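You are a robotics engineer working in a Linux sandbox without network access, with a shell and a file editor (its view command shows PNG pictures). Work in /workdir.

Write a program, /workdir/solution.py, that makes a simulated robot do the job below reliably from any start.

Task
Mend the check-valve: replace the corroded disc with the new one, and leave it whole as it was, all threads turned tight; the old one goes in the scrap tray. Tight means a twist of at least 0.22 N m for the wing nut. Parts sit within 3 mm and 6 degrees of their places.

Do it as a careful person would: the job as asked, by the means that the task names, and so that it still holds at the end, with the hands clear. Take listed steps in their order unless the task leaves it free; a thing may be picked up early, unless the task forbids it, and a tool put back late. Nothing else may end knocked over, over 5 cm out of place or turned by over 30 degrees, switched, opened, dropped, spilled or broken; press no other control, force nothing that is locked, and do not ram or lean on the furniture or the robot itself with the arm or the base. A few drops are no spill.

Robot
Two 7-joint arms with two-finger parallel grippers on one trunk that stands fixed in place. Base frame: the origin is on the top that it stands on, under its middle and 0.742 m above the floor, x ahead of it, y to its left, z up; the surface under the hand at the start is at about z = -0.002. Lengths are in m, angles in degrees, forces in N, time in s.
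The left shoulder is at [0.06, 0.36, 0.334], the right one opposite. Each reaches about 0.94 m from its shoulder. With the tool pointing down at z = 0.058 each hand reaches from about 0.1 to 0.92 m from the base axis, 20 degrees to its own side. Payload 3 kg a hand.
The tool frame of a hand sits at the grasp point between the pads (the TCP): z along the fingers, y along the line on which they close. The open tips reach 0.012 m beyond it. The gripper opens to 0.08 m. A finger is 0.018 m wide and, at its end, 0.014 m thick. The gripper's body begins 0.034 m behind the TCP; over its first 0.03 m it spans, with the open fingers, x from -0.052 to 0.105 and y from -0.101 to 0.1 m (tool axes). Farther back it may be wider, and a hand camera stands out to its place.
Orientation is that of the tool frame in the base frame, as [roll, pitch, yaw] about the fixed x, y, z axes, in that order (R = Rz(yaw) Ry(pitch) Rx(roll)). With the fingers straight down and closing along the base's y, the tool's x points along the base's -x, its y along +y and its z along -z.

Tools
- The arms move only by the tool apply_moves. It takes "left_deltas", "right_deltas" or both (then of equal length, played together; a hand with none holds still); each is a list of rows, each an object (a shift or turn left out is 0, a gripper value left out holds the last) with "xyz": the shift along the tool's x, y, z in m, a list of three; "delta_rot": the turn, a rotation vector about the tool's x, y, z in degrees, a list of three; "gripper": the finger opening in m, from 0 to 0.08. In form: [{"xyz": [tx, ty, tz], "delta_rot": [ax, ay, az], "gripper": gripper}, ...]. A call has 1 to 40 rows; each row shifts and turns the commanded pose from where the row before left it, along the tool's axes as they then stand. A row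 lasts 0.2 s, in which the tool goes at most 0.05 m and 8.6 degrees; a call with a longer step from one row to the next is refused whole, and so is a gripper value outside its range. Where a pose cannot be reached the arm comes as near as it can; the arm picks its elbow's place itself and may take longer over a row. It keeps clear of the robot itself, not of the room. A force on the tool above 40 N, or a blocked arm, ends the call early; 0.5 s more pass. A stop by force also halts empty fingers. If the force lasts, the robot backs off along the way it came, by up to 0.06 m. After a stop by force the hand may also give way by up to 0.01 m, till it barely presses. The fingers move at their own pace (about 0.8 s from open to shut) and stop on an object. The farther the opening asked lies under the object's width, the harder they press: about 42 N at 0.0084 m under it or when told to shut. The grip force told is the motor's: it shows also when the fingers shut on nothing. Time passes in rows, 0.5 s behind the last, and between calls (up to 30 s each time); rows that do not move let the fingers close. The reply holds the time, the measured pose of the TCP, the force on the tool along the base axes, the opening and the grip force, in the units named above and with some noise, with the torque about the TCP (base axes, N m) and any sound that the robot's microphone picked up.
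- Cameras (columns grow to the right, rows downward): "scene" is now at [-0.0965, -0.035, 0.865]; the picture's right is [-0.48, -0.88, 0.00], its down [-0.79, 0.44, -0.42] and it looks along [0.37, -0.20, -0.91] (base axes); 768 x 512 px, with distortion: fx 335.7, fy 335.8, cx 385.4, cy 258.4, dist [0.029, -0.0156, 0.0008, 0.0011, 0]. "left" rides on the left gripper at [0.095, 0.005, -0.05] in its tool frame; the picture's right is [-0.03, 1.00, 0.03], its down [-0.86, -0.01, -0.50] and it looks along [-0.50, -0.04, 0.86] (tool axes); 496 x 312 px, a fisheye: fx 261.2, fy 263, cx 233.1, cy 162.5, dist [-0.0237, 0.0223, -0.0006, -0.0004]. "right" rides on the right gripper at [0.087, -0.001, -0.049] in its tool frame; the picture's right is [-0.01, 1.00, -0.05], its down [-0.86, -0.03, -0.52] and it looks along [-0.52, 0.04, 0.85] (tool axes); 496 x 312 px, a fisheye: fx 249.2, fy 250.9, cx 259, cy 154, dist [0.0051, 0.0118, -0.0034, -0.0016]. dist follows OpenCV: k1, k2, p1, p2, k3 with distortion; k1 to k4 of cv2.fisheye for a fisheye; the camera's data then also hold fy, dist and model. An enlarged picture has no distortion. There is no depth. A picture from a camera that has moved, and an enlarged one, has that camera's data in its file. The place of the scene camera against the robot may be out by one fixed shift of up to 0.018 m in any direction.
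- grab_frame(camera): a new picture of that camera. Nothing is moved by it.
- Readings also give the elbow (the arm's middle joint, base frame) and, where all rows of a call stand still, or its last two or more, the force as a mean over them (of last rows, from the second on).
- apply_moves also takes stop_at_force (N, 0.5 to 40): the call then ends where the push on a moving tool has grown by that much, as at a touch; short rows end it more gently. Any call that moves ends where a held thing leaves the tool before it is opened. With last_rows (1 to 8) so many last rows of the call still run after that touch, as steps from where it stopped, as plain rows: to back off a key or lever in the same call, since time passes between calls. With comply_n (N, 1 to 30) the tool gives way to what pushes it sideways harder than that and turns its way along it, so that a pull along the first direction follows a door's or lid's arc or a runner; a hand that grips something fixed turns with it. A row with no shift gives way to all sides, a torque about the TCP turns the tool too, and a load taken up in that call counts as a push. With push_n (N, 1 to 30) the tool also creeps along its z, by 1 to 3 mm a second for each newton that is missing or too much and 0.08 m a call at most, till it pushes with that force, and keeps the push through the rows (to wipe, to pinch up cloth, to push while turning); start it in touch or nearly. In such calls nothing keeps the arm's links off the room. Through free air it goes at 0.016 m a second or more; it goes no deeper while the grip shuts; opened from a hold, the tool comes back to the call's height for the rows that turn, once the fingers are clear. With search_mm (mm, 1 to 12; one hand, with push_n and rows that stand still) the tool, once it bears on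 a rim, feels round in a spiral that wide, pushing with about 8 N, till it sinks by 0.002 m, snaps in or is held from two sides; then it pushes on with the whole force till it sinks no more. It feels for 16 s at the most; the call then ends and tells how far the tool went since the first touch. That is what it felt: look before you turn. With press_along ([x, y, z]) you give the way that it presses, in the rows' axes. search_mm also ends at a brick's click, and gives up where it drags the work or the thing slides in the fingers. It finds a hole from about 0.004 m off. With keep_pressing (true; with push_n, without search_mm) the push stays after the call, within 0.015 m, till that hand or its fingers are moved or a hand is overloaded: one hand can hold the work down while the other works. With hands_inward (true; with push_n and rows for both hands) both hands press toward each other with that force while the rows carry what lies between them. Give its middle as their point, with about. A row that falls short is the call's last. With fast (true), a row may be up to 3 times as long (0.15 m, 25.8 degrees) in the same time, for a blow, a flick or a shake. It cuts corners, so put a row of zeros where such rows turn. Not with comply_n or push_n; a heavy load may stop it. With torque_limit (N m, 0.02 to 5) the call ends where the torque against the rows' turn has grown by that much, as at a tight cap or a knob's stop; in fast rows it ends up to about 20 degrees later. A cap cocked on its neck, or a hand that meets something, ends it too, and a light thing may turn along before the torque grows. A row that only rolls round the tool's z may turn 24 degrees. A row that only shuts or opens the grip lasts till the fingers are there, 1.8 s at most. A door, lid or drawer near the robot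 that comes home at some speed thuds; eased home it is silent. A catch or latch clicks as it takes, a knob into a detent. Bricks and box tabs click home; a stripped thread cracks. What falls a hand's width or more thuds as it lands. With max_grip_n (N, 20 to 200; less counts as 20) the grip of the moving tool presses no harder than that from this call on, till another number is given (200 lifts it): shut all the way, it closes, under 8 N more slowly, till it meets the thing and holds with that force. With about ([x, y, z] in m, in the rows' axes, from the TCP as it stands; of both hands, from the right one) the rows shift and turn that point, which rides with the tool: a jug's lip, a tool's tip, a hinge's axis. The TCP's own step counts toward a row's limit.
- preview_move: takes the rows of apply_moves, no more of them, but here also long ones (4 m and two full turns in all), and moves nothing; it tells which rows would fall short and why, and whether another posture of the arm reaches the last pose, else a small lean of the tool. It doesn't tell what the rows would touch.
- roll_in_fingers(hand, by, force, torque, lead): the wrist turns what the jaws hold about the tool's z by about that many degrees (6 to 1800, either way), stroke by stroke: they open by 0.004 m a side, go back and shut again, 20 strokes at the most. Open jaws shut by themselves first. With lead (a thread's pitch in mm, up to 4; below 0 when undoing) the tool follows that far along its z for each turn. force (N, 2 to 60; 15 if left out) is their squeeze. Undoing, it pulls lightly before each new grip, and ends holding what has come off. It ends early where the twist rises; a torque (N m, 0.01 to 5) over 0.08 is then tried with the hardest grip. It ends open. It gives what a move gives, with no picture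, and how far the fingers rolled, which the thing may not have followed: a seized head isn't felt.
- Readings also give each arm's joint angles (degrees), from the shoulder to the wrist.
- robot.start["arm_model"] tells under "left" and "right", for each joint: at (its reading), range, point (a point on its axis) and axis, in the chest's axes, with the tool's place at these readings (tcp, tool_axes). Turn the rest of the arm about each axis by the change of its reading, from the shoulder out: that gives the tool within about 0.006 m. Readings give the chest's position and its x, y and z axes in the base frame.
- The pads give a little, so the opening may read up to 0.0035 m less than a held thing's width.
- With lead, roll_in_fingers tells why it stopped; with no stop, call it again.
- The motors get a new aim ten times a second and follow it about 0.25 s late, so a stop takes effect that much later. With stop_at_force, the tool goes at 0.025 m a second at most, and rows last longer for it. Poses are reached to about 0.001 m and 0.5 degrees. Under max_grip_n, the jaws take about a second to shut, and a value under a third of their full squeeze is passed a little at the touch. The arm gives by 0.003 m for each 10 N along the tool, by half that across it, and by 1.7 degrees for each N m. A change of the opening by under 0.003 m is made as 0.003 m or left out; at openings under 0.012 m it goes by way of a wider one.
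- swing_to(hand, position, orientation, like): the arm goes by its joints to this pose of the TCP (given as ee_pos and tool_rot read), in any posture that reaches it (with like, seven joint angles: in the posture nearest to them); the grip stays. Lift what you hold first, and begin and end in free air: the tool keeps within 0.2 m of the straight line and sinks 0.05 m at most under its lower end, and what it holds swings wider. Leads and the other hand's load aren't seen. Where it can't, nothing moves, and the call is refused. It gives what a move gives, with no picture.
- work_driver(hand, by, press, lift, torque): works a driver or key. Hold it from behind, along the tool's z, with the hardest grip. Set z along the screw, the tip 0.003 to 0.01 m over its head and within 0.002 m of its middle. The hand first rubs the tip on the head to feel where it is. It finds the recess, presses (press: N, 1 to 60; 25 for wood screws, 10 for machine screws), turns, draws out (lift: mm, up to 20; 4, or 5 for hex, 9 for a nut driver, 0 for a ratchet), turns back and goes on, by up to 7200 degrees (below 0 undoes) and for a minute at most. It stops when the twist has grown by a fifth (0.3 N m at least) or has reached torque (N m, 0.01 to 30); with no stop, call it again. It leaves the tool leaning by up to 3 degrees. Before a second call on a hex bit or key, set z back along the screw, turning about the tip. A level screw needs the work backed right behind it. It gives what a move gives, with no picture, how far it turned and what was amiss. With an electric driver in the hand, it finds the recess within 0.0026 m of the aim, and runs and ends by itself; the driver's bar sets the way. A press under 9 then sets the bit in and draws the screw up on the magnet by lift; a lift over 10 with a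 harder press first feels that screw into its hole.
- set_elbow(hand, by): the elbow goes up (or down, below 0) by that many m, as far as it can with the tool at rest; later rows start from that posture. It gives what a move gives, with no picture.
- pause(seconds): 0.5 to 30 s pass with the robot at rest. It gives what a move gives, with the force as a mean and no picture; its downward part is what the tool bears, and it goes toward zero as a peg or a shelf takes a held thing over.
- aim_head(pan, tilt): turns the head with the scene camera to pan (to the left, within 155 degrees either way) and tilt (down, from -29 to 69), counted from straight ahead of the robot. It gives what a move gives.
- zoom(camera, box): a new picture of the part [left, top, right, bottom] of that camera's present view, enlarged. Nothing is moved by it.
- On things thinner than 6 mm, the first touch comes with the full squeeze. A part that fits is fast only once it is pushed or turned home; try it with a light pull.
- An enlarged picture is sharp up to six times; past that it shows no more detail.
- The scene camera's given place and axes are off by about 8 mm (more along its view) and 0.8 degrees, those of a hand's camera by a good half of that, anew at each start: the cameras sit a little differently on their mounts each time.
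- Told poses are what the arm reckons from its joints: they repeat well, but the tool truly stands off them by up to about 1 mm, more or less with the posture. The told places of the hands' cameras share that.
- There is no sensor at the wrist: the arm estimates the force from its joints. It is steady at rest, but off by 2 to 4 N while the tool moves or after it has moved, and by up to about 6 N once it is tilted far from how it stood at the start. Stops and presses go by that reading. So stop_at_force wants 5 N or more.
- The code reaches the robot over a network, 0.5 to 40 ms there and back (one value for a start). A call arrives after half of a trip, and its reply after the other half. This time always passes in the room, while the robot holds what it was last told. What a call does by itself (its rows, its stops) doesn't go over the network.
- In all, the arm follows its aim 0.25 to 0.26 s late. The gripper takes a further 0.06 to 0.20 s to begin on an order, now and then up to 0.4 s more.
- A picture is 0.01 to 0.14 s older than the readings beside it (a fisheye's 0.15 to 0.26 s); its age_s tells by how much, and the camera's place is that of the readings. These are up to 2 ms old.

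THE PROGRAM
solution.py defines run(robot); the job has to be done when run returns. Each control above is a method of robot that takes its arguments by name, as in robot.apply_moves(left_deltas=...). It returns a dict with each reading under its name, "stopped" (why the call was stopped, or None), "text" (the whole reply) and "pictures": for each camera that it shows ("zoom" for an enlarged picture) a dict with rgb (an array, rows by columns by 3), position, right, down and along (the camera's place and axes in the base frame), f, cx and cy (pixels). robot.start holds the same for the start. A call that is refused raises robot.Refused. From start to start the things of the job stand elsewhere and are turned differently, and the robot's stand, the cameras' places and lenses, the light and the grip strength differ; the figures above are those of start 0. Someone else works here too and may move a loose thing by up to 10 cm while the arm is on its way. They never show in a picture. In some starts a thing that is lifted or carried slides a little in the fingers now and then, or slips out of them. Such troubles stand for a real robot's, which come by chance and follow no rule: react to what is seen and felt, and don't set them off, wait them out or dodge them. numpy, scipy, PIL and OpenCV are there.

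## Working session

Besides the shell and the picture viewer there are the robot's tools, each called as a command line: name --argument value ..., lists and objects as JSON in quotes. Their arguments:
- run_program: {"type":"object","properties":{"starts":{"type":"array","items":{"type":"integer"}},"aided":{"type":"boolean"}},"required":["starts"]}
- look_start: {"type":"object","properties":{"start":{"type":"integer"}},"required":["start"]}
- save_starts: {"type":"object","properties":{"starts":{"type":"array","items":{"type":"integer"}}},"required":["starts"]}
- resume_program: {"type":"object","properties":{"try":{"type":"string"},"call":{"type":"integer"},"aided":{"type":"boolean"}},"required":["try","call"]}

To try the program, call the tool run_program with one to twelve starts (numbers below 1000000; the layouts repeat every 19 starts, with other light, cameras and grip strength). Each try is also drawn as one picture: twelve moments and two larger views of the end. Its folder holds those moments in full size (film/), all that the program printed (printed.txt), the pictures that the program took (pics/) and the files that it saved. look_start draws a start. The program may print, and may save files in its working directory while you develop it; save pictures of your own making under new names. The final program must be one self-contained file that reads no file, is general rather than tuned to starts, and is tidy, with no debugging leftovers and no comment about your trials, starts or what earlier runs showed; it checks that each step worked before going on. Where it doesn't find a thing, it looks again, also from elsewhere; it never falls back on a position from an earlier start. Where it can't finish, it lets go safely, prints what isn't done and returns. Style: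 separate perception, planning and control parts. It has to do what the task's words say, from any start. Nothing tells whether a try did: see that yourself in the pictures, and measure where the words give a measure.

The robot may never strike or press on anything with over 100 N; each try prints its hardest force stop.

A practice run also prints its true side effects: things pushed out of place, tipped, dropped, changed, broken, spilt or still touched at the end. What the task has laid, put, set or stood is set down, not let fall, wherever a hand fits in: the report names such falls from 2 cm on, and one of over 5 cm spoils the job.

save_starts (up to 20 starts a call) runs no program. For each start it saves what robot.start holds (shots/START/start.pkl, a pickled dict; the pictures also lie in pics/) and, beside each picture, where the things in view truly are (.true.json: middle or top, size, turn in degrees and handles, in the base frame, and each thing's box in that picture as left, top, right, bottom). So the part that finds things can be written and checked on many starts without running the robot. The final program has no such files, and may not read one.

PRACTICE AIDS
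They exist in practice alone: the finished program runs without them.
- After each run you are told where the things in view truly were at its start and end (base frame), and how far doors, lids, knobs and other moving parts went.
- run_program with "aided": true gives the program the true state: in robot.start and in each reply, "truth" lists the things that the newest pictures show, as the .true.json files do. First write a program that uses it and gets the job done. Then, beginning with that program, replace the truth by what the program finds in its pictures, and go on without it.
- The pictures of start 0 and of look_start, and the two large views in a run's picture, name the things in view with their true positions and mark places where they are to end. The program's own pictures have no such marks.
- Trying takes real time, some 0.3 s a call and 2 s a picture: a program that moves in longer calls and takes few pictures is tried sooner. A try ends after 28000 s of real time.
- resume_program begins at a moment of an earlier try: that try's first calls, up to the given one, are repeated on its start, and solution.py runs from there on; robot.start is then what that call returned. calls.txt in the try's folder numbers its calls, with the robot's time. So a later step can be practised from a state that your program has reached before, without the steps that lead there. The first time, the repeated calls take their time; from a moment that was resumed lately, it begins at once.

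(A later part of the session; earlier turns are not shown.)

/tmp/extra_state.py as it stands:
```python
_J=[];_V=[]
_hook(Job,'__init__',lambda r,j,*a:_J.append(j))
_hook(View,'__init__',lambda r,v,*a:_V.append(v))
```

```bash
cd /workdir && cat src/g_job.py
```

```text
from f_control import *
# ---------------------------------------------------------------------------
# The job
# ---------------------------------------------------------------------------

TRIES = 8
MOST_STROKES = 18
ON, OFF = 1, -1
BRISK, STEADY, SLOW = 23, 12, 7
TIGHT = 0.6
EVERYTHING = 1.0


class Job:
    def __init__(self, robot):
        self.robot = robot
        chest = Pose(robot.start["chest position"], np.transpose(robot.start["chest axes"]))
        reaches = {side: Reach(robot.start["arm_model"][side], chest) for side in ("left", "right")}
        self.world = World([standing(reach.shoulder * [1, 1, 0], PARK_BEARING[side])
                            for side, reach in reaches.items()])
        self.arm, self.idle = (Arm(robot, side, Planner(self.world, reach)) for side, reach in reaches.items())
        self.nuts, self.bonnet, self.old, self.new = [], None, None, None

    # Looking

    def find_valve(self):
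        arm, scene = self.arm, self.robot.start["pictures"]["scene"]
        places = valve_places(View(scene, Camera(scene))) + [np.array([0.35, y, 0]) for y in (-0.25, 0, 0.25)]
        for place in places:
            poses = arm.planner.viewpoints(arm.camera, place, [(0.45, 20)])
            if not poses:
                continue
            arm.travel(max(poses, key=lambda tool: tool.R[1, 0]), AJAR)
            view = arm.look(place, EVERYTHING)
            for seen in valve_places(view) + [place]:
                valve = match_valve(arm.look(seen, 0.18), CLOSED_VALVE, seen, range(-180, 0, 6))
                if valve:
                    return valve.at(standing(valve.pose.p, valve.pose.yaw)), view
        raise Mishap("the valve is not to be seen")

    def look_round(self, point, radius, sights, count):
        """Close pictures of a ball round the point from many sides, and wide ones from the farther places."""
        arm = self.arm
        poses = arm.planner.viewpoints(arm.camera, point, sights)
        close, wide = [], []
        for pose in sorted(most_varied(poses, count, arm.pose), key=arm.planner.reach.spin):
            arm.travel(pose, AJAR)
            close.append(arm.look(point, radius))
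            if np.linalg.norm(close[-1].pose.p - point) > 0.3:
                wide.append(arm.look(point, EVERYTHING))
        return close, wide

    def look_over(self, place, radius):
        """Yields sets of wide pictures of the bench round the place, from ever other sides and farther out."""
        place = np.array([*place[:2], self.world.table])
        for arm, reach in ((self.arm, radius), (self.arm, 0.4), (self.idle, 0.3)):
            views = []
            for pose in sorted(arm.planner.lookouts(arm.camera, place, reach, 3), key=arm.planner.reach.spin):
                self.use(arm)
                arm.travel(pose, AJAR)
                views.append(arm.look((pose @ arm.camera.mount)(Z), EVERYTHING))
            if len(views) > 1:
                yield views

    def survey(self):
        """Finds the valve, the leaflet behind it, the tray, the new disc and the free parts of the bench."""
        world = self.world
        self.idle.park()
        world.valve, first = self.find_valve()
        world.leaflet = find_leaflet([first], world.valve)
        close, wide = self.look_round(world.valve.middle, 0.125, NEAR_SIGHTS + FAR_SIGHTS, 6)
        valve = calibrate(close, world.valve, 0.04)
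        if not valve:
            raise Mishap("the pictures of the valve do not agree")
        self.arm.camera.calibrated = True
        world.valve = valve = Thing(BODY, valve.pose, valve.size)
        wide.append(first)
        world.leaflet = find_leaflet(wide, valve)
        self.nuts = [Part("wing nut", WING_NUT, valve, [x, 0, NUT_SEAT]) for x in (-STUD_X, STUD_X)]
        self.bonnet = Part("bonnet", VALVE_BONNET, valve, [0, 0, BONNET_SEAT])
        self.old = Part("corroded disc", OLD_DISC, valve, [0, 0, DISC_SEAT])
        self.new = Part("new disc", NEW_DISC, valve, [0, 0, DISC_SEAT])
        self.new.lost = True
        world.parts = self.nuts + [self.bonnet, self.old, self.new]
        for views in self.look_over(valve.pose.p, 0.3):
            world.tray = world.tray or find_tray(views + wide, world.table, world.things())
            if world.tray and self.spot(self.new, views + wide):
                world.map = BenchMap(views + wide + close, world)
                return
            wide = views
        raise Mishap("the scrap tray or the new disc is not to be seen")

    def spot(self, part, views):
        """Looks closely wherever the wide pictures may show the part; tells whether it was found."""
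        others = self.world.things(part)
        for place in sightings(views, part, self.world)[:4]:
            close, _ = self.look_round(place, 1.7 * part.radius, NEAR_SIGHTS + FAR_SIGHTS, 3)
            match, share = match_anyhow(close, part, place, others) if close else (None, 0)
            if close and share > enough_support(match, part):
                part.found_at(match.pose)
                return True
        return False

    def search(self, part):
        if part.lost and not any(self.spot(part, views) for views in self.look_over(part.pose.p, 0.15)):
            raise Mishap(f"the {part.name} is not to be seen")

    def use(self, arm):
        """Makes this the arm at work, and fits its camera and its reckoning to the valve the first time."""
        if arm is not self.arm:
            self.arm.park()
            self.arm, self.idle = arm, self.arm
            arm.swing(heading(self.world.valve.pose.p - arm.planner.reach.shoulder))
        if not arm.camera.calibrated:
            known = self.world.valve
            shape = CLOSED_VALVE if self.bonnet.seated else BODY
            close, _ = self.look_round(known.middle, 0.125, NEAR_SIGHTS + FAR_SIGHTS, 5)
            valve = calibrate(close, Thing(shape, known.pose, known.size), 0)
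            if not valve:
                raise Mishap("the pictures of the valve do not agree")
            arm.bias = arm.bias + known.pose.p - valve.pose.p
            arm.camera.calibrated = True

    def measure(self, part):
        """Takes the part's exact pose from a close picture, and gives that picture."""
        view, others = self.arm.look(part.middle, part.radius + 15 * MM), self.world.things(part)
        match, share = match_on_stud([view], part, others) if part.on_stud else match_part(view, part, others, 20 * MM)
        part.lost = share < enough_support(match, part)
        if part.lost:
            raise Mishap(f"the {part.name} is not where it was")
        part.pose = match.pose
        return view

    def measure_hold(self):
        """Sees how the load sits in the fingers; tells whether it has shifted there."""
        arm, part = self.arm, self.arm.load.part
        view = arm.look(part.middle, part.radius + 10 * MM)
        match, share = match_held(view, part, arm.pose, self.world.things(part))
        if share < GOOD_SUPPORT:
            return False
        shift = np.abs(match.placed(part.shape.corners) - part.placed(part.shape.corners)).max()
        arm.load, part.pose = Load(part, arm.pose.inverse() @ match.pose), match.pose
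        return shift > 1.5 * MM

    # Handling

    def choose(self, plan):
        """Sets to work the arm for which plan(planner, leeway) gives a grasp with the most leeway."""
        for leeway, arm in itertools.product(LEEWAYS, (self.arm, self.idle)):
            grasp = plan(arm.planner, leeway)
            if grasp:
                self.use(arm)
                return grasp
        raise NoGrasp("neither hand has room or reach for it")

    def approach(self, part, plan, opening):
        """Brings a hand over the part and gives the planned grasp, set right by a look from there."""
        for _ in range(TRIES):
            grasp, before = self.choose(plan), part.pose
            self.arm.travel(self.arm.planner.above(grasp, opening), opening)
            self.measure(part)
            if part.on_stud or part.pose.near(before, 4 * MM, 8):
                return part.pose @ before.inverse() @ grasp
        raise Mishap(f"the {part.name} does not keep still")

    def pick(self, part, targets, makeshift=False):
        """Takes the part up with a grasp that will also do for one of targets(world, part)."""
        def plan(planner, leeway):
            grasps = makeshift_grasps(part) if makeshift else planner.grasps(part)
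            return planner.transfer(part, grasps, opening, targets(self.world, part), leeway)

        opening = WIDE if makeshift and part.kind is WING_NUT else part.opening
        grasp = self.approach(part, plan, opening)
        arm = self.arm
        over = grasp.shifted((arm.aim.p[2] - grasp.p[2]) * Z)
        arm.move(line(arm.aim, over) + line(over, grasp, 5 * MM) + [grasp], stop_at_force=10)
        arm.move([SHUT, grasp])
        if arm.width < 3 * MM or not makeshift and abs(arm.width - part.width) > 4 * MM:
            raise Mishap(f"the fingers missed the {part.name}")
        self.take_up(part)

    def take_up(self, part):
        arm = self.arm
        hold = arm.pose.inverse() @ part.pose
        arm.load = Load(part, hold.shifted(-hold(part.grip) * Y))
        arm.rise()
        self.measure_hold()

    def fetch(self, part, targets):
        """Finds and picks the part; one that lies awkwardly is first stood on a free spot."""
        self.search(part)
        try:
            self.pick(part, targets)
        except NoGrasp:
            self.pick(part, bench_targets, makeshift=True)
            self.lay_aside()
            self.pick(part, targets)

    def set_down(self, targets, slack):
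        """Carries the load to the first target that will do and lowers it until it touches within slack of it."""
        arm, part = self.arm, self.arm.load.part
        for _ in range(TRIES):
            plans = (arm.planner.placing(part, arm.load.hold, arm.width + 16 * MM, targets, leeway)
                     for leeway in LEEWAYS)
            target = next(filter(None, plans), None)
            if not target:
                raise Mishap(f"there is no room to set the {part.name} down")
            arm.travel(arm.planner.above(target @ arm.load.hold.inverse(), arm.width, arm.load))
            if not self.measure_hold():
                break
        early = arm.lower(target @ arm.load.hold.inverse(), 2 * slack)
        if early > slack:
            raise Mishap(f"the {part.name} met something {early / MM:.0f} mm early")
        return target

    def let_go(self, target):
        """Leaves the load at the target, sees that it stands there, and gives the picture."""
        part = self.arm.load.part
        part.pose = standing(target.p * [1, 1, 0] + part.at(target).foot * Z, target.yaw)
        self.arm.release()
        return self.measure(part)

    def lay_aside(self):
        self.let_go(self.set_down(bench_targets(self.world, self.arm.load.part), 12 * MM))

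    def free_hand(self):
        if self.arm.load:
            self.arm.rise()
            self.measure_hold()
            self.lay_aside()
        else:
            self.arm.release()

    # Turning nuts

    def approach_stud(self, nut, way):
        self.approach(nut, lambda planner, leeway: planner.can_turn(nut, leeway) and planner.stroke(nut, way)[0],
                      nut.opening)

    def stroke(self, nut, way, pace, **options):
        """Takes a new grip on a nut on its stud and turns it. Gives why it was stopped, or None."""
        arm = self.arm
        grasp, angle = arm.planner.stroke(nut, way)
        over = grasp.shifted(25 * MM * Z)
        back = arm.planner.reach.spin(grasp) - arm.planner.reach.spin(arm.aim)
        raised = over @ turn(-back * Z)
        arm.move([nut.opening] + line(arm.aim, raised) + [raised] + roll(raised, back) + [over]
                 + line(over, grasp, 13 * MM) + [grasp, SHUT])
        if abs(arm.width - nut.width) > 4 * MM:
            raise Mishap("the fingers missed a wing nut")
        return self.twist(nut, grasp.shifted(-way * MM * Z), angle, pace, **options)

    def twist(self, nut, start, angle, pace, **options):
        """Turns the nut that the fingers hold; undoing, it ends with a tug, which lifts a nut that has come off."""
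        arm = self.arm
        hold, level, height = arm.pose.inverse() @ nut.pose, arm.pose.p[2], nut.over_seat
        tug = [(start @ turn(angle * Z)).shifted(3.5 * MM * Z)] if angle < 0 else []
        stopped = arm.play([start] + roll(start, angle, pace) + tug, **options)
        turned = arm.planner.reach.spin(arm.pose) - arm.planner.reach.spin(start)
        if tug and not stopped and arm.pose.p[2] > level + 2.2 * MM:
            nut.pose = arm.pose @ hold
            self.take_up(nut)
        else:
            nut.pose = standing(nut.seat.p + max(height - turned / 360 * PITCH, 0) * Z, nut.pose.yaw - turned)
        return stopped

    def unscrew(self, nut):
        """Ends with the nut in the hand. Breaking it loose turns it in the fingers, so it is looked at again."""
        self.approach_stud(nut, OFF)
        for count in range(MOST_STROKES):
            stopped = self.stroke(nut, OFF, BRISK if count else STEADY)
            if self.arm.load:
                return
            if stopped or count == 0:
                self.arm.release()
                self.approach_stud(nut, OFF)
        raise Mishap("a wing nut does not come off")

    def start_thread(self, nut):
        self.fetch(nut, seat_targets)
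        arm = self.arm
        spin = arm.planner.reach.spin
        targets = [seat.shifted(THREAD_LENGTH * MM * nut.size * Z) for seat in seat_targets(self.world, nut)]
        self.set_down(sorted(targets, key=lambda target: spin(target @ arm.load.hold.inverse())), 2.5 * MM)
        if not nut.on_stud or nut.over_seat < THREAD_LENGTH * MM / 2:
            raise Mishap("a wing nut missed its stud")
        arm.load = None
        if arm.pose.tilt > 177 and flat_distance(arm.pose.p, nut.seat.p) < 1.5 * MM:
            self.twist(nut, arm.pose.shifted(-1.5 * MM * Z), 90 - spin(arm.pose), STEADY, torque_limit=TIGHT)
        arm.release()

    # The steps

    def take_off(self, nut):
        self.search(nut)
        if nut.on_stud:
            self.unscrew(nut)
            self.lay_aside()
        self.put_aside(nut)

    def put_aside(self, part):
        self.search(part)
        if not part.upright or part.touches(self.world.valve, 0.02):
            self.fetch(part, bench_targets)
            self.lay_aside()

    def scrap(self, disc):
        world = self.world
        if not disc.seated:
            trays = (find_tray(views, world.table, world.things(world.tray))
                     for views in self.look_over(world.tray.pose.p, 0.2))
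            world.tray = next(filter(None, trays), world.tray)
        self.fetch(disc, tray_targets)
        view = self.let_go(self.set_down(tray_targets(world, disc), 8 * MM))
        if surrounded(view, view.silhouette([disc]), "brass") < 0.5:
            raise Mishap("the corroded disc is not in the tray")

    def put_in(self, part):
        self.fetch(part, seat_targets)
        self.let_go(self.set_down(seat_targets(self.world, part), 2.5 * MM))
        if not part.seated:
            raise Mishap(f"the {part.name} does not sit in its place")

    def screw_on(self, nut):
        """Starts the nut on its stud and runs it down until it is nearly home."""
        self.search(nut)
        if not nut.on_stud:
            self.start_thread(nut)
        self.approach_stud(nut, ON)
        while nut.over_seat > 0.6 * PITCH:
            if self.stroke(nut, ON, BRISK if nut.over_seat > 1.5 * PITCH else SLOW, torque_limit=TIGHT):
                break
        self.arm.release()
        self.measure(nut)
        if nut.over_seat > THREAD_LENGTH * MM / 2:
            self.take_off(nut)
            raise Mishap("a wing nut does not run down its thread")

    def tighten(self, nut):
        self.search(nut)
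        self.approach_stud(nut, ON)
        stopped = next(filter(None, (self.stroke(nut, ON, SLOW, torque_limit=TIGHT) for _ in range(8))), "")
        self.arm.release()
        self.measure(nut)
        if "torque" not in stopped or not nut.seated:
            raise Mishap("a wing nut does not get tight")

    def steps(self):
        return [("find the things", self.survey),
                ("take the first nut off", lambda: self.take_off(self.nuts[0])),
                ("take the second nut off", lambda: self.take_off(self.nuts[1])),
                ("lift the bonnet off", lambda: self.put_aside(self.bonnet)),
                ("put the corroded disc in the scrap tray", lambda: self.scrap(self.old)),
                ("put the new disc in", lambda: self.put_in(self.new)),
                ("put the bonnet on", lambda: self.put_in(self.bonnet)),
                ("screw the first nut on", lambda: self.screw_on(self.nuts[0])),
                ("screw the second nut on", lambda: self.screw_on(self.nuts[1])),
                ("tighten both nuts in turn", lambda: [self.tighten(nut) for nut in self.nuts[::-1] * 2])]

    def attempt(self, step):
        """Runs the step until it works, freeing the hand before each new try. Gives what went wrong, or None."""
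        trouble = None
        for _ in range(TRIES):
            try:
                if trouble:
                    self.free_hand()
                step()
                return None
            except (Mishap, self.robot.Refused) as error:
                trouble = error
        return trouble

    def withdraw(self):
        self.free_hand()
        self.arm.park()


def run(robot):
    job = Job(robot)
    steps = job.steps()
    for index, (_, step) in enumerate(steps):
        trouble = job.attempt(step)
        if trouble:
            print(f"Stopped because {trouble}. Not done: {'; '.join(what for what, _ in steps[index:])}.")
            break
    else:
        print("The valve has its new disc and is closed tight; the corroded disc is in the scrap tray.")
    if job.attempt(job.withdraw):
        print("Not done: moving the hand clear.")
```

```bash
cd /workdir && cat dev/build.py dev/suffix.py dev/log.sh dev/ed.py dev/state.py; ls dev runs
```

```text
"""python3 dev/build.py [final | key=value ...]"""
import sys,glob
def source():
    parts=[]
    for i,f in enumerate(sorted(glob.glob('/workdir/src/*.py'))):
        s=open(f).read()
        if i: s=s.split('\n',1)[1]
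        parts.append(s.strip('\n'))
    return '\n\n\n'.join(parts)+'\n'
def dev(cfg):
    suf=open('/workdir/dev/suffix.py').read().replace('#CFG#',f'_CFG.update({cfg!r})')
    if cfg.get('extra'): suf=suf.replace('#EXTRA#',open(cfg['extra']).read())
    return source()+suf
if __name__=='__main__':
    a=sys.argv[1:]
    if a==['final']: s=source()
    else:
        cfg=dict(x.split('=',1) for x in a)
        if 'upto' in cfg: cfg['upto']=int(cfg['upto'])
        s=dev(cfg)
    compile(s,'solution.py','exec'); open('/workdir/solution.py','w').write(s); print(len(source().split('\n')),'lines')


# ======== DEV ONLY ========
import pickle as _pk, traceback as _tb, time as _time, os as _os
np.set_printoptions(precision=1, suppress=True, linewidth=200)
_real_run = run
_CFG = dict(stop=None, replay=None, upto=0)
#CFG#
class _Stop(BaseException): pass
class _Rec:
    def __init__(s, robot, replay=None, upto=0):
        s._r = robot; s.Refused = robot.Refused; s.log = []; s.old = replay; s.upto = upto
        s.start = replay[0][2] if replay else robot.start
        s.log.append(('start', {}, s.start)); s.truth = {}; s.clock = 0
    def __getattr__(s, name):
        def call(**k):
            n = len(s.log)
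            if s.old and n <= s.upto:
                if n >= len(s.old) or s.old[n][0] != name: raise _Stop(f'replay diverged at {n}: {name} vs {s.old[n][0] if n < len(s.old) else None}')
                r = s.old[n][2]
            else:
                try: r = getattr(s._r, name)(**k)
                except s.Refused as e: r = {'refused': str(e)}
            s.log.append((name, k, r))
            if 'refused' in r: print('   REFUSED', name, r['refused']); raise s.Refused(r['refused'])
            s.clock = r.get('clock', s.clock)
            if r.get('truth'): s.truth = r['truth']
            ex = [l for l in r.get('text', '').split('\n') if not l.startswith(('left_', 'right_', 'chest', 'head', 'clock', 'left joints', 'right joints'))]
            if name != 'zoom' and (r.get('stopped') or any('reach' in l or 'sound' in l or 'hear' in l or 'clear' in l for l in ex)): print(f'   [{n}] {name}', ' '.join(ex).replace('; the commanded pose', ';')[:200])
            return r
        return call
_R = None; _IMS = []; _MIS = []
def _err(name, t):
    T = _R.truth['things'] if isinstance(_R.truth, dict) and _R.truth else _R.truth
    c = [x for x in T if name in x['name'] and 'centre' in x]
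    if not c or t is None: return ''
    x = min(c, key=lambda x: np.linalg.norm(np.array(x['centre']) - t.middle))
    return f"err {(t.middle - x['centre']) * 1e3} yaw {wrap(t.pose.yaw - x['yaw'], 180):.1f} tilt {t.pose.tilt:.1f}/{x['tilt']}"
def _over(v, things, others=(), text=''):
    im = np.ascontiguousarray((255 * (v.rgb[:, :, ::-1] / 255.) ** 0.7).astype(np.uint8))
    for k, t in enumerate(things):
        if t is None: continue
        i, o = t.shape.edges_seen_from(t.local(v.pose.p)); P = t.placed(t.shape.points[i]); sh = v.shows(P, [x for x in others if x is not t])
        for x, y in v.project(P[sh]): cv2.circle(im, (int(round(x)), int(round(y))), 2, [(0, 255, 255), (255, 255, 0), (255, 0, 255), (0, 255, 0)][k % 4], -1)
    text = f'{len(_IMS)} [{len(_R.log) - 1}] {text}'
    cv2.putText(im, text, (3, 20), 0, .7, (0, 0, 0), 4); cv2.putText(im, text, (3, 20), 0, .7, (255, 255, 255), 2)
    _IMS.append(im); return f'#{len(_IMS) - 1}'
def _hook(owner, name, after=None, before=None):
    d = globals() if owner is None else None
    f = d.get(name) if d else getattr(owner, name, None)
    if f is None: return
    def g(*a, **k):
        if before: before(*a, **k)
        r = f(*a, **k)
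        try:
            if after: after(r, *a, **k)
        except Exception as e: print('hook', name, repr(e))
        return r
    if d: d[name] = g
    else: setattr(owner, name, g)
def _p(*a): print(f'[{len(_R.log) - 1}] {_R.clock:.0f}s', *a)
def _d(t): return 'None' if t is None else f'{t.pose.p * 1e3} yaw {t.pose.yaw:.1f}'
_hook(None, 'match_part', lambda r, v, part, others, *a, **k: _p('match', part.name, _d(r[0]), f'sup {r[1]:.2f}', _err(part.name, r[0]), _over(v, [r[0]], others, f'{part.name} {r[1]:.2f}')))
_hook(None, 'match_on_stud', lambda r, vs, part, others: _p('stud', f'h {(r[0].pose.p[2] - part.seat.p[2]) * 1e3:.2f} (was {part.over_seat * 1e3:.2f}) yaw {wrap(r[0].pose.yaw - part.seat.yaw, 180):.0f} dyaw {wrap(r[0].pose.yaw - part.pose.yaw, 180):.0f}', f'sup {r[1]:.2f}', _err(part.name, r[0]), _over(vs[-1], [r[0]], others, f'stud {r[1]:.2f}')))
def _held(r, v, part, tool, others, *a):
    if r[0] is None: return _p('held', part.name, 'none', _over(v, [], others, 'held'))
    g = part.grip; _p('held', part.name, 'shift', (r[0].pose(g) - part.pose(g)) @ tool.R * 1e3, 'turn', part.pose.R @ part.pose.rotvec_to(r[0].pose) @ tool.R, f'sup {r[1]:.2f}', _err(part.name, r[0]), '| assumed', _err(part.name, part), _over(v, [r[0]], others, f'held {r[1]:.2f}'))
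_hook(None, 'match_held', _held)
_hook(None, 'calibrate', lambda r, vs, *a: _p('calib', _d(r), r and f'size {r.size:.4f}', 'cam', vs[0].camera.error.p * 1e3, Pose().rotvec_to(vs[0].camera.error), r and [f'{support([v], r):.2f}' + _over(v, [r]) for v in vs]))
_hook(None, 'find_leaflet', lambda r, v, *a: _p('leaflet', _d(r), r and r.shape.corners.max(0)[1] * 2, _err('valve leaflet', r), _over(v[0], [r])))
_hook(None, 'find_tray', lambda r, v, t, others: _p('tray', _d(r), r and r.shape.corners.max(0) * 2e3, _err('scrap tray', r), _over(v[-1], [r], others)))
_hook(None, 'sightings', lambda r, vs, part, *a: _p('sightings', part.name, [x * 1e3 for x in r[:4]], [_over(v, [Thing(Shape([block(*[(-3, 3)] * 3)]), Pose(x)) for x in r[:4]], (), 'sight') for v in vs[:3]]))
_hook(None, 'match_anyhow', lambda r, vs, part, place, others: _p('anyhow', part.name, _d(r[0]), f'sup {r[1]:.2f}', _err(part.name, r[0]), [_over(v, [r[0]], others, f'any {r[1]:.2f}') for v in vs]))
_hook(Arm, 'lower', lambda r, a, *x, **k: _p(f'lowered, left {r * 1e3:.1f}', 'F', a.reading('ft_force')))
_hook(Job, 'twist', lambda r, j, nut, st, ang, *a, **k: _p('twist', round(ang), round(j.arm.planner.reach.spin(j.arm.pose) - j.arm.planner.reach.spin(st)), f'dz {(j.arm.pose.p[2] - j.arm.aim.p[2]) * 1e3:.1f} h {nut.over_seat * 1e3:.1f} w {j.arm.width * 1e3:.1f} F', j.arm.reading('ft_force'), 'T', j.arm.reading('torque')[2], _err('wing nut', nut)))
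for _n in ('survey', 'take_off', 'put_aside', 'scrap', 'put_in', 'screw_on', 'tighten', 'free_hand'):
    _hook(Job, _n, before=lambda j, *a, _n=_n, **k: _p('==', _n, getattr(a[0], 'name', '') if a else '', j.arm.side))
def _mi(self, *a): Exception.__init__(self, *a); _p('MISHAP', *a); _MIS.append(f'[{len(_R.log) - 1}] {a[0]}'[:110])
Mishap.__init__ = _mi
def _map(r, m, views, w):
    H = m.heights - m.corner[2]; im = np.zeros(H.shape + (3,), np.uint8); im[H > .01] = 128; im[H > .1] = 255
    for t in w.things(): im.reshape(-1, 3)[t.distance(m.cells + [0, 0, .003]) < .002] = (0, 0, 255)
    _IMS.append(cv2.resize(im[::-1, ::-1], (496, 496), interpolation=cv2.INTER_NEAREST))
_hook(BenchMap, '__init__', _map)
def _stop(*a, **k): raise _Stop('asked')
if _CFG['stop']: _hook(Job, _CFG['stop'], _stop)
if _CFG.get('loose'): Arm.arrive = lambda s, steps, opening=None, **o: s.move(steps + [steps[-1]] * 2, opening, **o)
#EXTRA#
def run(robot, replay=None, upto=0, out='.'):
    global _R
    if _CFG['replay']: replay = _pk.load(open(_CFG['replay'], 'rb')); upto = _CFG['upto']
    _R = _Rec(robot, replay, upto); t0 = _time.time(); c0 = _time.process_time()
    try: _real_run(_R)
    except _Stop as e: print('stop:', e)
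    except Exception: print(_tb.format_exc())
    if out == '.': _pk.dump(_R.log, open('log.pkl', 'wb'))
    for i, im in enumerate(_IMS): cv2.imwrite(f'{out}/ov{i:03d}.jpg', im)
    print(' ' * 3000 + '\n' + '\n'.join(_MIS[:12]))
    print(f'calls {len(_R.log)} clock {_R.clock:.0f} real {_time.time() - t0:.0f} cpu {_time.process_time() - c0:.0f}')
#!/bin/bash
# dev/log.sh RUNPREFIX a b : debug lines of calls a..b
f=$(ls -d /workdir/runs/$1* | head -1); [ -f $f/debug.txt ] && f=$f/debug.txt || f=$f/printed.txt
awk -v a=$2 -v b=$3 '{ if (match($0,/\[[0-9]+\]/) && RSTART<6) n=substr($0,RSTART+1,RLENGTH-2)+0; if (n>=a && n<=b && $0 !~ /^ *$/) print }' $f | sed 's/array//g; s/the force on the tool changed.*/touch/; s/apply_moves //; s/ | assumed.* #/ #/; s/  */ /g' | cut -c1-${4:-200}
import glob
def sub(mod,old,new,n=1):
    p=glob.glob(f'/workdir/src/{mod}_*.py')[0] if len(mod)==1 else mod; s=open(p).read()
    assert s.count(old)>=1,(mod,old)
    assert n==0 or s.count(old)==n,(mod,old,s.count(old))
    open(p,'w').write(s.replace(old,new))
def between(mod,a,b,new):
    p=glob.glob(f'/workdir/src/{mod}_*.py')[0] if len(mod)==1 else mod; s=open(p).read()
    i=s.index(a); j=s.index(b,i+1) if b else len(s)
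    open(p,'w').write(s[:i]+new+s[j:])
"""state(run, stop) -> (module, job, views) after an offline replay"""
import sys,pickle,glob,io,contextlib,importlib.util
sys.path.insert(0,'/workdir/dev')
from build import dev
class Fake:
    class Refused(Exception): pass
open('/tmp/extra_state.py','w').write("_J=[];_V=[]\n_hook(Job,'__init__',lambda r,j,*a:_J.append(j))\n_hook(View,'__init__',lambda r,v,*a:_V.append(v))\n")
def state(run,stop=None,**cfg):
    open('/tmp/sol_state.py','w').write(dev({'extra':'/tmp/extra_state.py','stop':stop,**cfg}))
    spec=importlib.util.spec_from_file_location('sol_state','/tmp/sol_state.py'); m=importlib.util.module_from_spec(spec); spec.loader.exec_module(m)
    with contextlib.redirect_stdout(io.StringIO()):
        m.run(Fake,pickle.load(open(glob.glob(f'/workdir/runs/{run}*')[0]+'/log.pkl','rb')),10**6,'/workdir/pics/rp')
    return m,m._J[0],m._V
dev:
ba.py
base.py
body.pkl
build.py
calls.py
ed.py
log.sh
mfit.py
mont.py
off13.npy
replay.py
show.py
state.py
suffix.py
t1.py
t2.py
t3.py
t4.py
t5.py
t6.py
t7.py
tones.py
tplan.py
tsight.py
vis.py

runs:
002_start1
003_start2
004_start0
006_start13
007_start13
008_start13
009_start13
010_start13
011_start13
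012_start13
013_start0
013_start13
013_start4
014_start13
015_start4
016_start4
017_start4
018_start19
018_start20
018_start21
018_start22
018_start23
018_start24
018_start25
018_start26
018_start27
018_start28
019_start27
020_start29
020_start30
020_start31
020_start33
```

```bash
cd /workdir; tail -n 14 runs/020_start31/printed.txt | cut -c1-200; tail -n 14 runs/020_start33/printed.txt | cut -c1-200; cat dev/calls.py; cat tab.py; cat dev/tplan.py
```

```text
[235] 561s calib None None cam [0. 0. 0.] [0. 0. 0.] None
[235] 561s MISHAP the pictures of the valve do not agree
Stopped because the pictures of the valve do not agree. Not done: lift the bonnet off; put the corroded disc in the scrap tray; put the new disc in; put the bonnet on; screw the first nut on; screw th
[235] 561s == free_hand  right
                                                                                                                                                                                                        
[120] the bonnet left the fingers
[149] the pictures of the valve do not agree
[163] the pictures of the valve do not agree
[177] the pictures of the valve do not agree
[191] the pictures of the valve do not agree
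[206] the pictures of the valve do not agree
[220] the pictures of the valve do not agree
[235] the pictures of the valve do not agree
calls 239 clock 569 real 519 cpu 24
                                                                                                                                                                                                        
[135] the left arm fell short of its goal
[136] the left arm fell short of its goal
[137] the left arm fell short of its goal
[138] the left arm fell short of its goal
[139] the left arm fell short of its goal
[140] the left arm fell short of its goal
[141] the left arm fell short of its goal
[142] the left arm fell short of its goal
[143] the left arm fell short of its goal
[144] the left arm fell short of its goal
[145] the left arm fell short of its goal
[146] the left arm fell short of its goal
calls 151 clock 369 real 348 cpu 19
import sys,pickle,glob
L=pickle.load(open(glob.glob(f'/workdir/runs/{sys.argv[1]}*')[0]+'/log.pkl','rb'))
a,b=(int(sys.argv[2]),int(sys.argv[3])) if len(sys.argv)>3 else (0,len(L))
for i,(n,k,r) in list(enumerate(L))[a:b+1]:
    if n=='zoom' or 'clock' not in r: print(i,n,k); continue
    h=k.get('hand') or ('right' if 'right_deltas' in k else 'left')
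    print(i,n[:5],h[0],len(k.get(h+'_deltas',[])),{x:y for x,y in k.items() if 'deltas' not in x} or '',r['clock'],r[h+'_ee_pos'],r[h+'_tool_rot'],'J',[round(x) for x in r[h+'_joint angles']],'E',[round(x,2) for x in r[h+'_elbow']],'F',r[h+'_ft_force'],'T',r[h+'_torque'][2],'w',r[h+'_gripper_width'],r['stopped'] or '')
import pickle,json,sys,glob,os,numpy as np
def truth(s):
    seen={};
    for c in ['scene','right','left']:
        for t in json.load(open(f'/workdir/shots/{s}/pics/000_{c}.true.json'))['things']:
            if 'top' in t: continue
            l=seen.setdefault(t['name'],[])
            if all(x['centre']!=t['centre'] for x in l): l.append(t)
    return seen
if __name__=='__main__':
  for s in sorted((int(x) for x in os.listdir('shots')),key=lambda s:(s%19,s)):
    T=truth(s); o=f'{s:3d}'
    for n in ['wing nut','new disc','scrap tray']:
        for t in T.get(n,[]):
            x,y,_=t['centre']; o+=f' |{n[0]} {x:.2f},{y:.2f} R{np.hypot(x-.06,y+.36):.2f} L{np.hypot(x-.06,y-.36):.2f}'
    print(o, T['valve bonnet'][0]['size'][0],T['valve bonnet'][0]['yaw'])
import sys,pickle,time; sys.path[:0]=['/workdir/src','/workdir/dev','/workdir']
from f_control import *
from tab import truth
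np.set_printoptions(precision=3,suppress=True)
def setup(s):
    d=pickle.load(open(f'/workdir/shots/{s}/start.pkl','rb')); T=truth(s)
    chest=Pose(d['chest position'],np.array(d['chest axes']).T)
    RE={h:Reach(d['arm_model'][h],chest) for h in('left','right')}
    w=World([standing(r.shoulder*[1,1,0],PARK_BEARING[h]) for h,r in RE.items()])
    b=T['valve bonnet'][0]; nd=T['new disc'][0]; tz=nd['foot_top_z'][0]
    w.valve=Thing(BODY,standing([*b['centre'][:2],tz],b['yaw']),b['size'][0]/.1376)
    l=T['valve leaflet'][0]; w.leaflet=Thing(leaflet_shape(l['size'][0]+.02),standing([*l['centre'][:2],tz],l['yaw']+90)@Pose([-l['size'][1]/2,0,0]))
    t=T['scrap tray'][0]; w.tray=Thing(tray_shape(*t['size'][:2]),standing([*t['centre'][:2],tz],t['yaw']))
    nuts=[Part('nut',WING_NUT,w.valve,[x,0,NUT_SEAT]) for x in(-STUD_X,STUD_X)]; bon=Part('b',VALVE_BONNET,w.valve,[0,0,BONNET_SEAT]); old=Part('o',OLD_DISC,w.valve,[0,0,DISC_SEAT]); new=Part('n',NEW_DISC,w.valve,[0,0,DISC_SEAT]); new.pose=Pose([*nd['centre'][:2],tz])
    return w,{h:Planner(w,RE[h]) for h in RE},nuts,bon,old,new
if __name__=='__main__':
  for s in range(19):
    w,PL,nuts,bon,old,new=setup(s)
    o=f'{s:2d} V{w.valve.pose.p[:2].round(2)} T{w.tray.pose.p[:2].round(2)} D{new.pose.p[:2].round(2)}'
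    t0=time.time()
    for part,tg,parts in [(nuts[0],seat_targets(w,nuts[0]),nuts+[bon,new]),(nuts[1],seat_targets(w,nuts[1]),nuts+[bon,new]),(bon,seat_targets(w,bon),[new,bon]),(old,tray_targets(w,old),[new,old]),(new,seat_targets(w,new),[new])]:
        w.parts=parts; r='NONE'
        for k,h in itertools.product(range(4),('left','right')):
            g=PL[h].transfer(part,tg,LEEWAYS[k])
            if part.kind is WING_NUT and not PL[h].can_turn(part,LEEWAYS[k]): continue
            if g: r=f'{h[0]}{k} lean{180-g.tilt:3.0f}'; break
        o+=f' | {part.name} {r}'
    print(o,round(time.time()-t0,1))
```

```bash
cd /workdir && dev/log.sh 020_start31 0 400 170 | grep -v twist | head -90; ls runs/020_start33 | head -5; ls runs/020_start33/film
```

```text
[0] 0s == survey left
[5] 10s leaflet [ 460.9 -335.4 -7.6] yaw -11.0 0.5 err [ 8.1 -50.5 13.4] yaw -90.0 tilt 0.0/0 #0
[20] 36s calib [ 352.4 -281.8 -5.9] yaw -85.0 size 0.9823 cam [-0.9 0.5 5.6] [ 0.2 -0. -0. ] ['0.70#1', '0.55#2', '0.60#3', '0.55#4', '0.62#5', '0.51#6']
[20] 36s leaflet [ 465.1 -290.4 -5.9] yaw -12.0 0.43000000000000005 err [11.9 -7.2 15.1] yaw 89.0 tilt 0.0/0 #7
[26] 49s tray [ 256.5 -518.5 -5.9] yaw 162.7 [141. 112. 60.] #8
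[26] 49s sightings new disc [([ 169.2, -203. , 20.7]), ([ 345.2, -186.2, 25.9]), ([ 280.6, -496.7, 85. ]), ([ 163. , -587.6, 76.5])] ['#9', '#10', '#11']
[33] 69s anyhow new disc [ 171.2 -201.2 -5.4] yaw 0.1 sup 0.76 err [-0.7 -0.2 -0.1] yaw -88.9 tilt 0.1/0 ['#12', '#13', '#14']
[33] 69s == take_off wing nut left
[35] 79s stud h -0.16 (was 0.00) yaw -0 dyaw -0 sup 0.77 err [0.1 0.4 0.3] yaw -0.1 tilt 0.0/0 #16
[41] 94s stud h -0.01 (was 0.08) yaw 45 dyaw -22 sup 0.84 err [-0.5 0. -0.5] yaw 0.5 tilt 0.0/0 #17
[69] 194s held wing nut shift [-0.5 0.3 0.6] turn [ 0.2 -0. 22.4] sup 0.84 err [ 0.7 0.5 -1.1] yaw -0.2 tilt 0.3/1 #18
[71] 198s held wing nut shift [ 0.4 0.1 -0.3] turn [ 0. -0.2 -0. ] sup 0.81 err [ 0.1 -0.5 -0.8] yaw -0.0 tilt 0.3/0 #19
 [72] stopped in row 14 (left hand): touch
[72] 201s lowered, left -0.1 F [ 0.7 -0.6 1.3]
[75] 204s match wing nut [ 302. -101.9 -5.9] yaw 94.3 sup 0.81 err [0. 0.1 0.2] yaw 0.3 tilt 0.0/0 #20
[75] 204s == put_aside wing nut left
[75] 204s == take_off wing nut left
[77] 208s stud h -0.26 (was 0.00) yaw -82 dyaw -82 sup 0.86 err [-0.1 0.2 -0.8] yaw 0.6 tilt 0.0/0 #21
[83] 225s stud h 0.69 (was 0.25) yaw 62 dyaw -1 sup 0.83 err [-1. -0.3 0.2] yaw 0.0 tilt 0.0/0 #22
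[109] 316s held wing nut shift [-0.6 0.4 0.3] turn [ 0.2 -0.5 1.3] sup 0.79 err [-0.2 -0.1 -0.4] yaw -0.1 tilt 0.5/0 #23
[111] 321s held wing nut shift [ 0.1 -0.1 0.4] turn [0. 0.1 0. ] sup 0.83 err [ 0.5 0.3 -0.3] yaw -0.3 tilt 0.3/0 #24
 [112] stopped in row 15 (left hand): touch
[112] 325s lowered, left -0.2 F [0.4 0.3 1.5]
[115] 328s match wing nut [331.9 8.4 -5.9] yaw -23.1 sup 0.80 err [-1.1 0.4 0.2] yaw -0.1 tilt 0.0/0 #25
[115] 328s == put_aside wing nut left
[115] 328s == put_aside bonnet left
[117] 333s match bonnet [ 352.9 -281.6 61.3] yaw -85.0 sup 0.67 err [-0.1 0.4 -1.1] yaw -0.0 tilt 0.0/0 #26
 [120] stopped in row 7 (left hand): the held thing left the tool; is now the measured one
[120] 338s MISHAP the bonnet left the fingers
[120] 338s == free_hand left
[122] 341s == put_aside bonnet left
[128] 355s sightings bonnet [] ['#27', '#28', '#29']
[134] 364s sightings bonnet [] ['#30', '#31', '#32']
[149] 400s calib None None cam [0. 0. 0.] [0. 0. 0.] None
[149] 400s MISHAP the pictures of the valve do not agree
[149] 400s == free_hand right
[150] 402s == put_aside bonnet right
[163] 428s calib None None cam [0. 0. 0.] [0. 0. 0.] None
[163] 428s MISHAP the pictures of the valve do not agree
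[163] 428s == free_hand right
[164] 430s == put_aside bonnet right
[177] 453s calib None None cam [0. 0. 0.] [0. 0. 0.] None
[177] 453s MISHAP the pictures of the valve do not agree
[177] 453s == free_hand right
[178] 454s == put_aside bonnet right
[191] 480s calib None None cam [0. 0. 0.] [0. 0. 0.] None
[191] 480s MISHAP the pictures of the valve do not agree
[191] 480s == free_hand right
[192] 482s == put_aside bonnet right
[206] 507s calib None None cam [0. 0. 0.] [0. 0. 0.] None
[206] 507s MISHAP the pictures of the valve do not agree
[206] 507s == free_hand right
[207] 509s == put_aside bonnet right
[220] 535s calib None None cam [0. 0. 0.] [0. 0. 0.] None
[220] 535s MISHAP the pictures of the valve do not agree
[220] 535s == free_hand right
[221] 537s == put_aside bonnet right
[235] 561s calib None None cam [0. 0. 0.] [0. 0. 0.] None
[235] 561s MISHAP the pictures of the valve do not agree
Stopped because the pictures of the valve do not agree. Not done: lift the bonnet off; put the corroded disc in the scrap tray; put the new disc in; put the bonnet on; sc
[235] 561s == free_hand right
[120] the bonnet left the fingers
[149] the pictures of the valve do not agree
[163] the pictures of the valve do not agree
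[177] the pictures of the valve do not agree
[191] the pictures of the valve do not agree
[206] the pictures of the valve do not agree
[220] the pictures of the valve do not agree
[235] the pictures of the valve do not agree
calls 239 clock 569 real 519 cpu 24
calls.txt
film
film.png
log.pkl
ov000.jpg
00_0s.png
01_26s.png
02_54s.png
03_90s.png
04_113s.png
05_136s.png
06_151s.png
07_186s.png
08_223s.png
09_264s.png
10_317s.png
11_369s.png
```

```bash
cd /workdir && python3 dev/calls.py 020_start33 122 138 | cut -c1-330; dev/log.sh 020_start33 120 137 260; python3 - <<'E'
import pickle
L=pickle.load(open('/workdir/runs/020_start33/log.pkl','rb'))
print(L[135][2]['text'])
print(L[0][2]['arm_model'])
E
```

```text
122 zoom {'camera': 'left', 'box': [130, 54, 399, 312]}
123 apply l 15  338.9 [0.3667, -0.2373, 0.1157] [-179.9, 12.3, 97.2] J [81, 35, -19, 107, 30, 30, -42] E [0.13, 0.12, 0.55] F [0.2, -0.8, -0.5] T -0.06 w 0.0289 
124 zoom {'camera': 'left', 'box': [171, 69, 350, 247]}
125 apply l 9 {'stop_at_force': 10} 341.2 [0.3667, -0.2388, 0.0855] [179.7, 12.1, 96.6] J [80, 39, -18, 106, 31, 28, -43] E [0.13, 0.11, 0.53] F [-0.2, -2.0, 1.0] T -0.04 w 0.0289 
126 apply l 2  342.6 [0.3667, -0.2387, 0.0853] [179.7, 12.0, 96.6] J [80, 39, -18, 106, 31, 28, -43] E [0.13, 0.11, 0.53] F [-0.4, -1.7, 1.0] T -0.05 w 0.0125 
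127 apply l 9  344.9 [0.3668, -0.2385, 0.1452] [179.7, 12.0, 96.6] J [82, 32, -20, 107, 26, 33, -39] E [0.12, 0.13, 0.56] F [0.7, -0.5, -1.4] T -0.09 w 0.0125 
128 zoom {'camera': 'left', 'box': [172, 110, 359, 297]}
129 apply l 12  349.6 [0.3119, -0.413, 0.0902] [179.1, 12.2, 96.4] J [50, 68, 38, 60, -42, 51, 4] E [0.23, 0.08, 0.39] F [2.1, -1.5, -1.4] T 0.04 w 0.0125 
130 zoom {'camera': 'left', 'box': [174, 111, 358, 295]}
131 apply l 29 {'stop_at_force': 6} 354.0 [0.3126, -0.4132, 0.063] [179.4, 11.8, 97.0] J [51, 72, 37, 57, -42, 50, 4] E [0.22, 0.08, 0.37] F [0.7, -0.9, -1.7] T 0.0 w 0.0125 stopped in row 19 (left hand): the force on the tool changed by as much as was asked; the commanded pose now lies on the row's line, as far along as the too
132 apply l 2  355.1 [0.3126, -0.4133, 0.0631] [179.4, 11.8, 97.0] J [51, 72, 37, 57, -42, 50, 4] E [0.22, 0.08, 0.37] F [0.5, -1.0, 0.1] T -0.01 w 0.0304 
133 apply l 6  356.9 [0.3119, -0.4129, 0.0928] [179.4, 11.8, 97.0] J [50, 68, 38, 59, -41, 52, 4] E [0.22, 0.08, 0.39] F [0.1, -0.5, -0.2] T 0.0 w 0.0304 
134 zoom {'camera': 'left', 'box': [171, 70, 350, 248]}
135 apply l 13  358.1 [0.3077, -0.3991, 0.2111] [179.4, 11.8, 97.0] J [46, 55, 41, 67, -36, 58, 4] E [0.22, 0.11, 0.46] F [1.6, 0.9, -0.1] T 0.05 w 0.0304 
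136 apply l 5  358.9 [0.3075, -0.3993, 0.2108] [179.4, 11.8, 97.0] J [47, 55, 41, 66, -36, 58, 4] E [0.22, 0.11, 0.46] F [1.5, 0.9, 0.0] T 0.04 w 0.0304 
137 apply l 5  359.6 [0.3076, -0.3993, 0.2108] [179.4, 11.8, 97.0] J [46, 55, 41, 66, -36, 58, 4] E [0.22, 0.11, 0.46] F [1.5, 1.0, 0.0] T 0.05 w 0.0304 
138 apply l 5  360.3 [0.3076, -0.3993, 0.2108] [179.4, 11.8, 97.0] J [46, 55, 41, 66, -36, 58, 4] E [0.22, 0.11, 0.46] F [1.5, 1.0, 0.0] T 0.05 w 0.0304 
[122] 335s match bonnet [186.4 -27.8 -3.5] yaw -89.2 sup 0.57 err [0.4 0.2 0.4] yaw -0.2 tilt 0.0/0 #30
[122] 335s == scrap corroded disc left
[124] 339s match corroded disc [ 366.7 -238.4 22.7] yaw -89.4 sup 0.58 err [-0.3 0.6 0.9] yaw -0.4 tilt 0.0/0 #31
[128] 345s held corroded disc shift [-1.7 0.5 1.7] turn [-0. 0.3 -1.9] sup 0.65 err [ 0.3 -1. -0.5] yaw 1.5 tilt 0.5/0 #32
[130] 350s held corroded disc shift [ 0.3 0.1 -0.4] turn [ 0. -0.7 0.3] sup 0.73 err [-0.1 -1.5 -0.1] yaw 1.1 tilt 0.7/1 #33
 [131] stopped in row 19 (left hand): touch
[131] 354s lowered, left -1.0 F [ 0.7 -0.9 -1.7]
[134] 357s match corroded disc [ 313.5 -413.6 0.5] yaw -90.0 sup 0.80 err [ 0.5 -0.6 0.6] yaw -1.0 tilt 0.0/0 #34
[134] 357s == put_in new disc left
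 [135] left hand out of reach, approached as far as the arm can: row 3 (row 3: the arm would meet the other arm; short by 0.005 m and 0.0 degrees)
[135] 358s MISHAP the left arm fell short of its goal
[135] 358s == free_hand left
 [136] left hand out of reach, approached as far as the arm can: row 1 (row 1: the arm would meet the other arm; short by 0.008 m and 0.0 degrees)
[136] 359s MISHAP the left arm fell short of its goal
[136] 359s == free_hand left
 [137] left hand out of reach, approached as far as the arm can: row 1 (row 1: the arm would meet the other arm; short by 0.008 m and 0.0 degrees)
[137] 360s MISHAP the left arm fell short of its goal
[137] 360s == free_hand left
[135] the left arm fell short of its goal
[136] the left arm fell short of its goal
[137] the left arm fell short of its goal
clock: 358.1
left_ee_pos: [0.3077, -0.3991, 0.2111]
left_tool_rot: [179.4, 11.8, 97.0]
left_ft_force: [1.6, 0.9, -0.1]
left_torque: [-0.16, 0.06, 0.05]
left_gripper_width: 0.0304
left_grip_force: 0.1
left_joint angles: [46.5, 55.1, 40.9, 66.6, -36.4, 58.3, 4.0]
left_elbow: [0.2241, 0.109, 0.4639]
left hand out of reach, approached as far as the arm can: row 3 (row 3: the arm would meet the other arm; short by 0.005 m and 0.0 degrees)
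right_ee_pos: [-0.1307, -0.7676, 0.3999]
right_tool_rot: [179.8, -0.1, 65.1]
right_ft_force: [0.2, -0.5, -1.1]
right_torque: [0.1, -0.07, -0.1]
right_gripper_width: 0.0802
right_grip_force: 0.1
right_joint angles: [-110.4, -19.4, -4.2, 129.1, -1.3, 70.3, 1.0]
right_elbow: [0.0638, -0.3318, 0.6591]
left joints allow a turn about the tool's z of: [220.0, -120.0]
chest position: [-0.0, -0.0001, 0.3339]
chest axes: [[1.0, 0.0, 0.0], [0.0, 1.0, 0.0], [0.0, 0.0, 1.0]]
head pan, tilt: [-49.0, 54.3]
{'left': {'at': [30.26, 2.03, 10.63, 114.94, -0.41, 63.07, 41.04], 'range': [[-164.0, 164.0], [-99.0, 99.0], [-164.0, 164.0], [6.0, 174.0], [-164.0, 164.0], [-33.0, 179.0], [-209.0, 119.0]], 'point': [[0.06, 0.36, 0.0], [0.06, 0.36, 0.0], [0.0697, 0.3544, 0.3158], [0.132, 0.3004, 0.313], [0.4187, 0.0514, 0.2125], [0.4187, 0.0514, 0.2125], [0.485, -0.0064, 0.1055]], 'axis': [[0.0, 0.0, -1.0], [0.5039, 0.8638, 0.0], [-0.0306, 0.0179, -0.9994], [0.6545, 0.7561, -0.0065], [-0.6721, 0.5857, 0.4531], [0.6569, 0.754, -0.0002], [0.0002, 0.0, 1.0]], 'slides': [False, False, False, False, False, False, False], 'tcp': [0.485, -0.0064, 0.0055], 'tool_axes': [[-1.0, 0.0005, 0.0002], [0.0005, 1.0, 0.0], [-0.0002, 0.0, -1.0]]}, 'right': {'at': [3.8, -53.51, -16.15, 164.34, -13.9, 68.66, -0.84], 'range': [[-164.0, 164.0], [-99.0, 99.0], [-164.0, 164.0], [6.0, 174.0], [-164.0, 164.0], [-33.0, 179.0], [-209.0, 119.0]], 'point': [[0.06, -0.36, 0.0], [0.06, -0.36, 0.0], [-0.1935, -0.3768, 0.188], [-0.1449, -0.3966, 0.2517], [0.2415, -0.422, 0.1864], [0.2415, -0.422, 0.1864], [0.3295, -0.4233, 0.0794]], 'axis': [[0.0, 0.0, 1.0], [-0.0663, 0.9978, 0.0], [-0.8022, -0.0533, 0.5947], [0.1014, 0.9694, 0.2237], [0.9312, -0.0134, -0.3642], [0.0143, 0.9999, -0.0001], [-0.0002, -0.0001, -1.0]], 'slides': [False,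 False, False, False, False, False, False], 'tcp': [0.3295, -0.4233, -0.0206], 'tool_axes': [[-1.0, -0.0004, 0.0002], [-0.0004, 1.0, -0.0001], [-0.0002, -0.0001, -1.0]]}}
```

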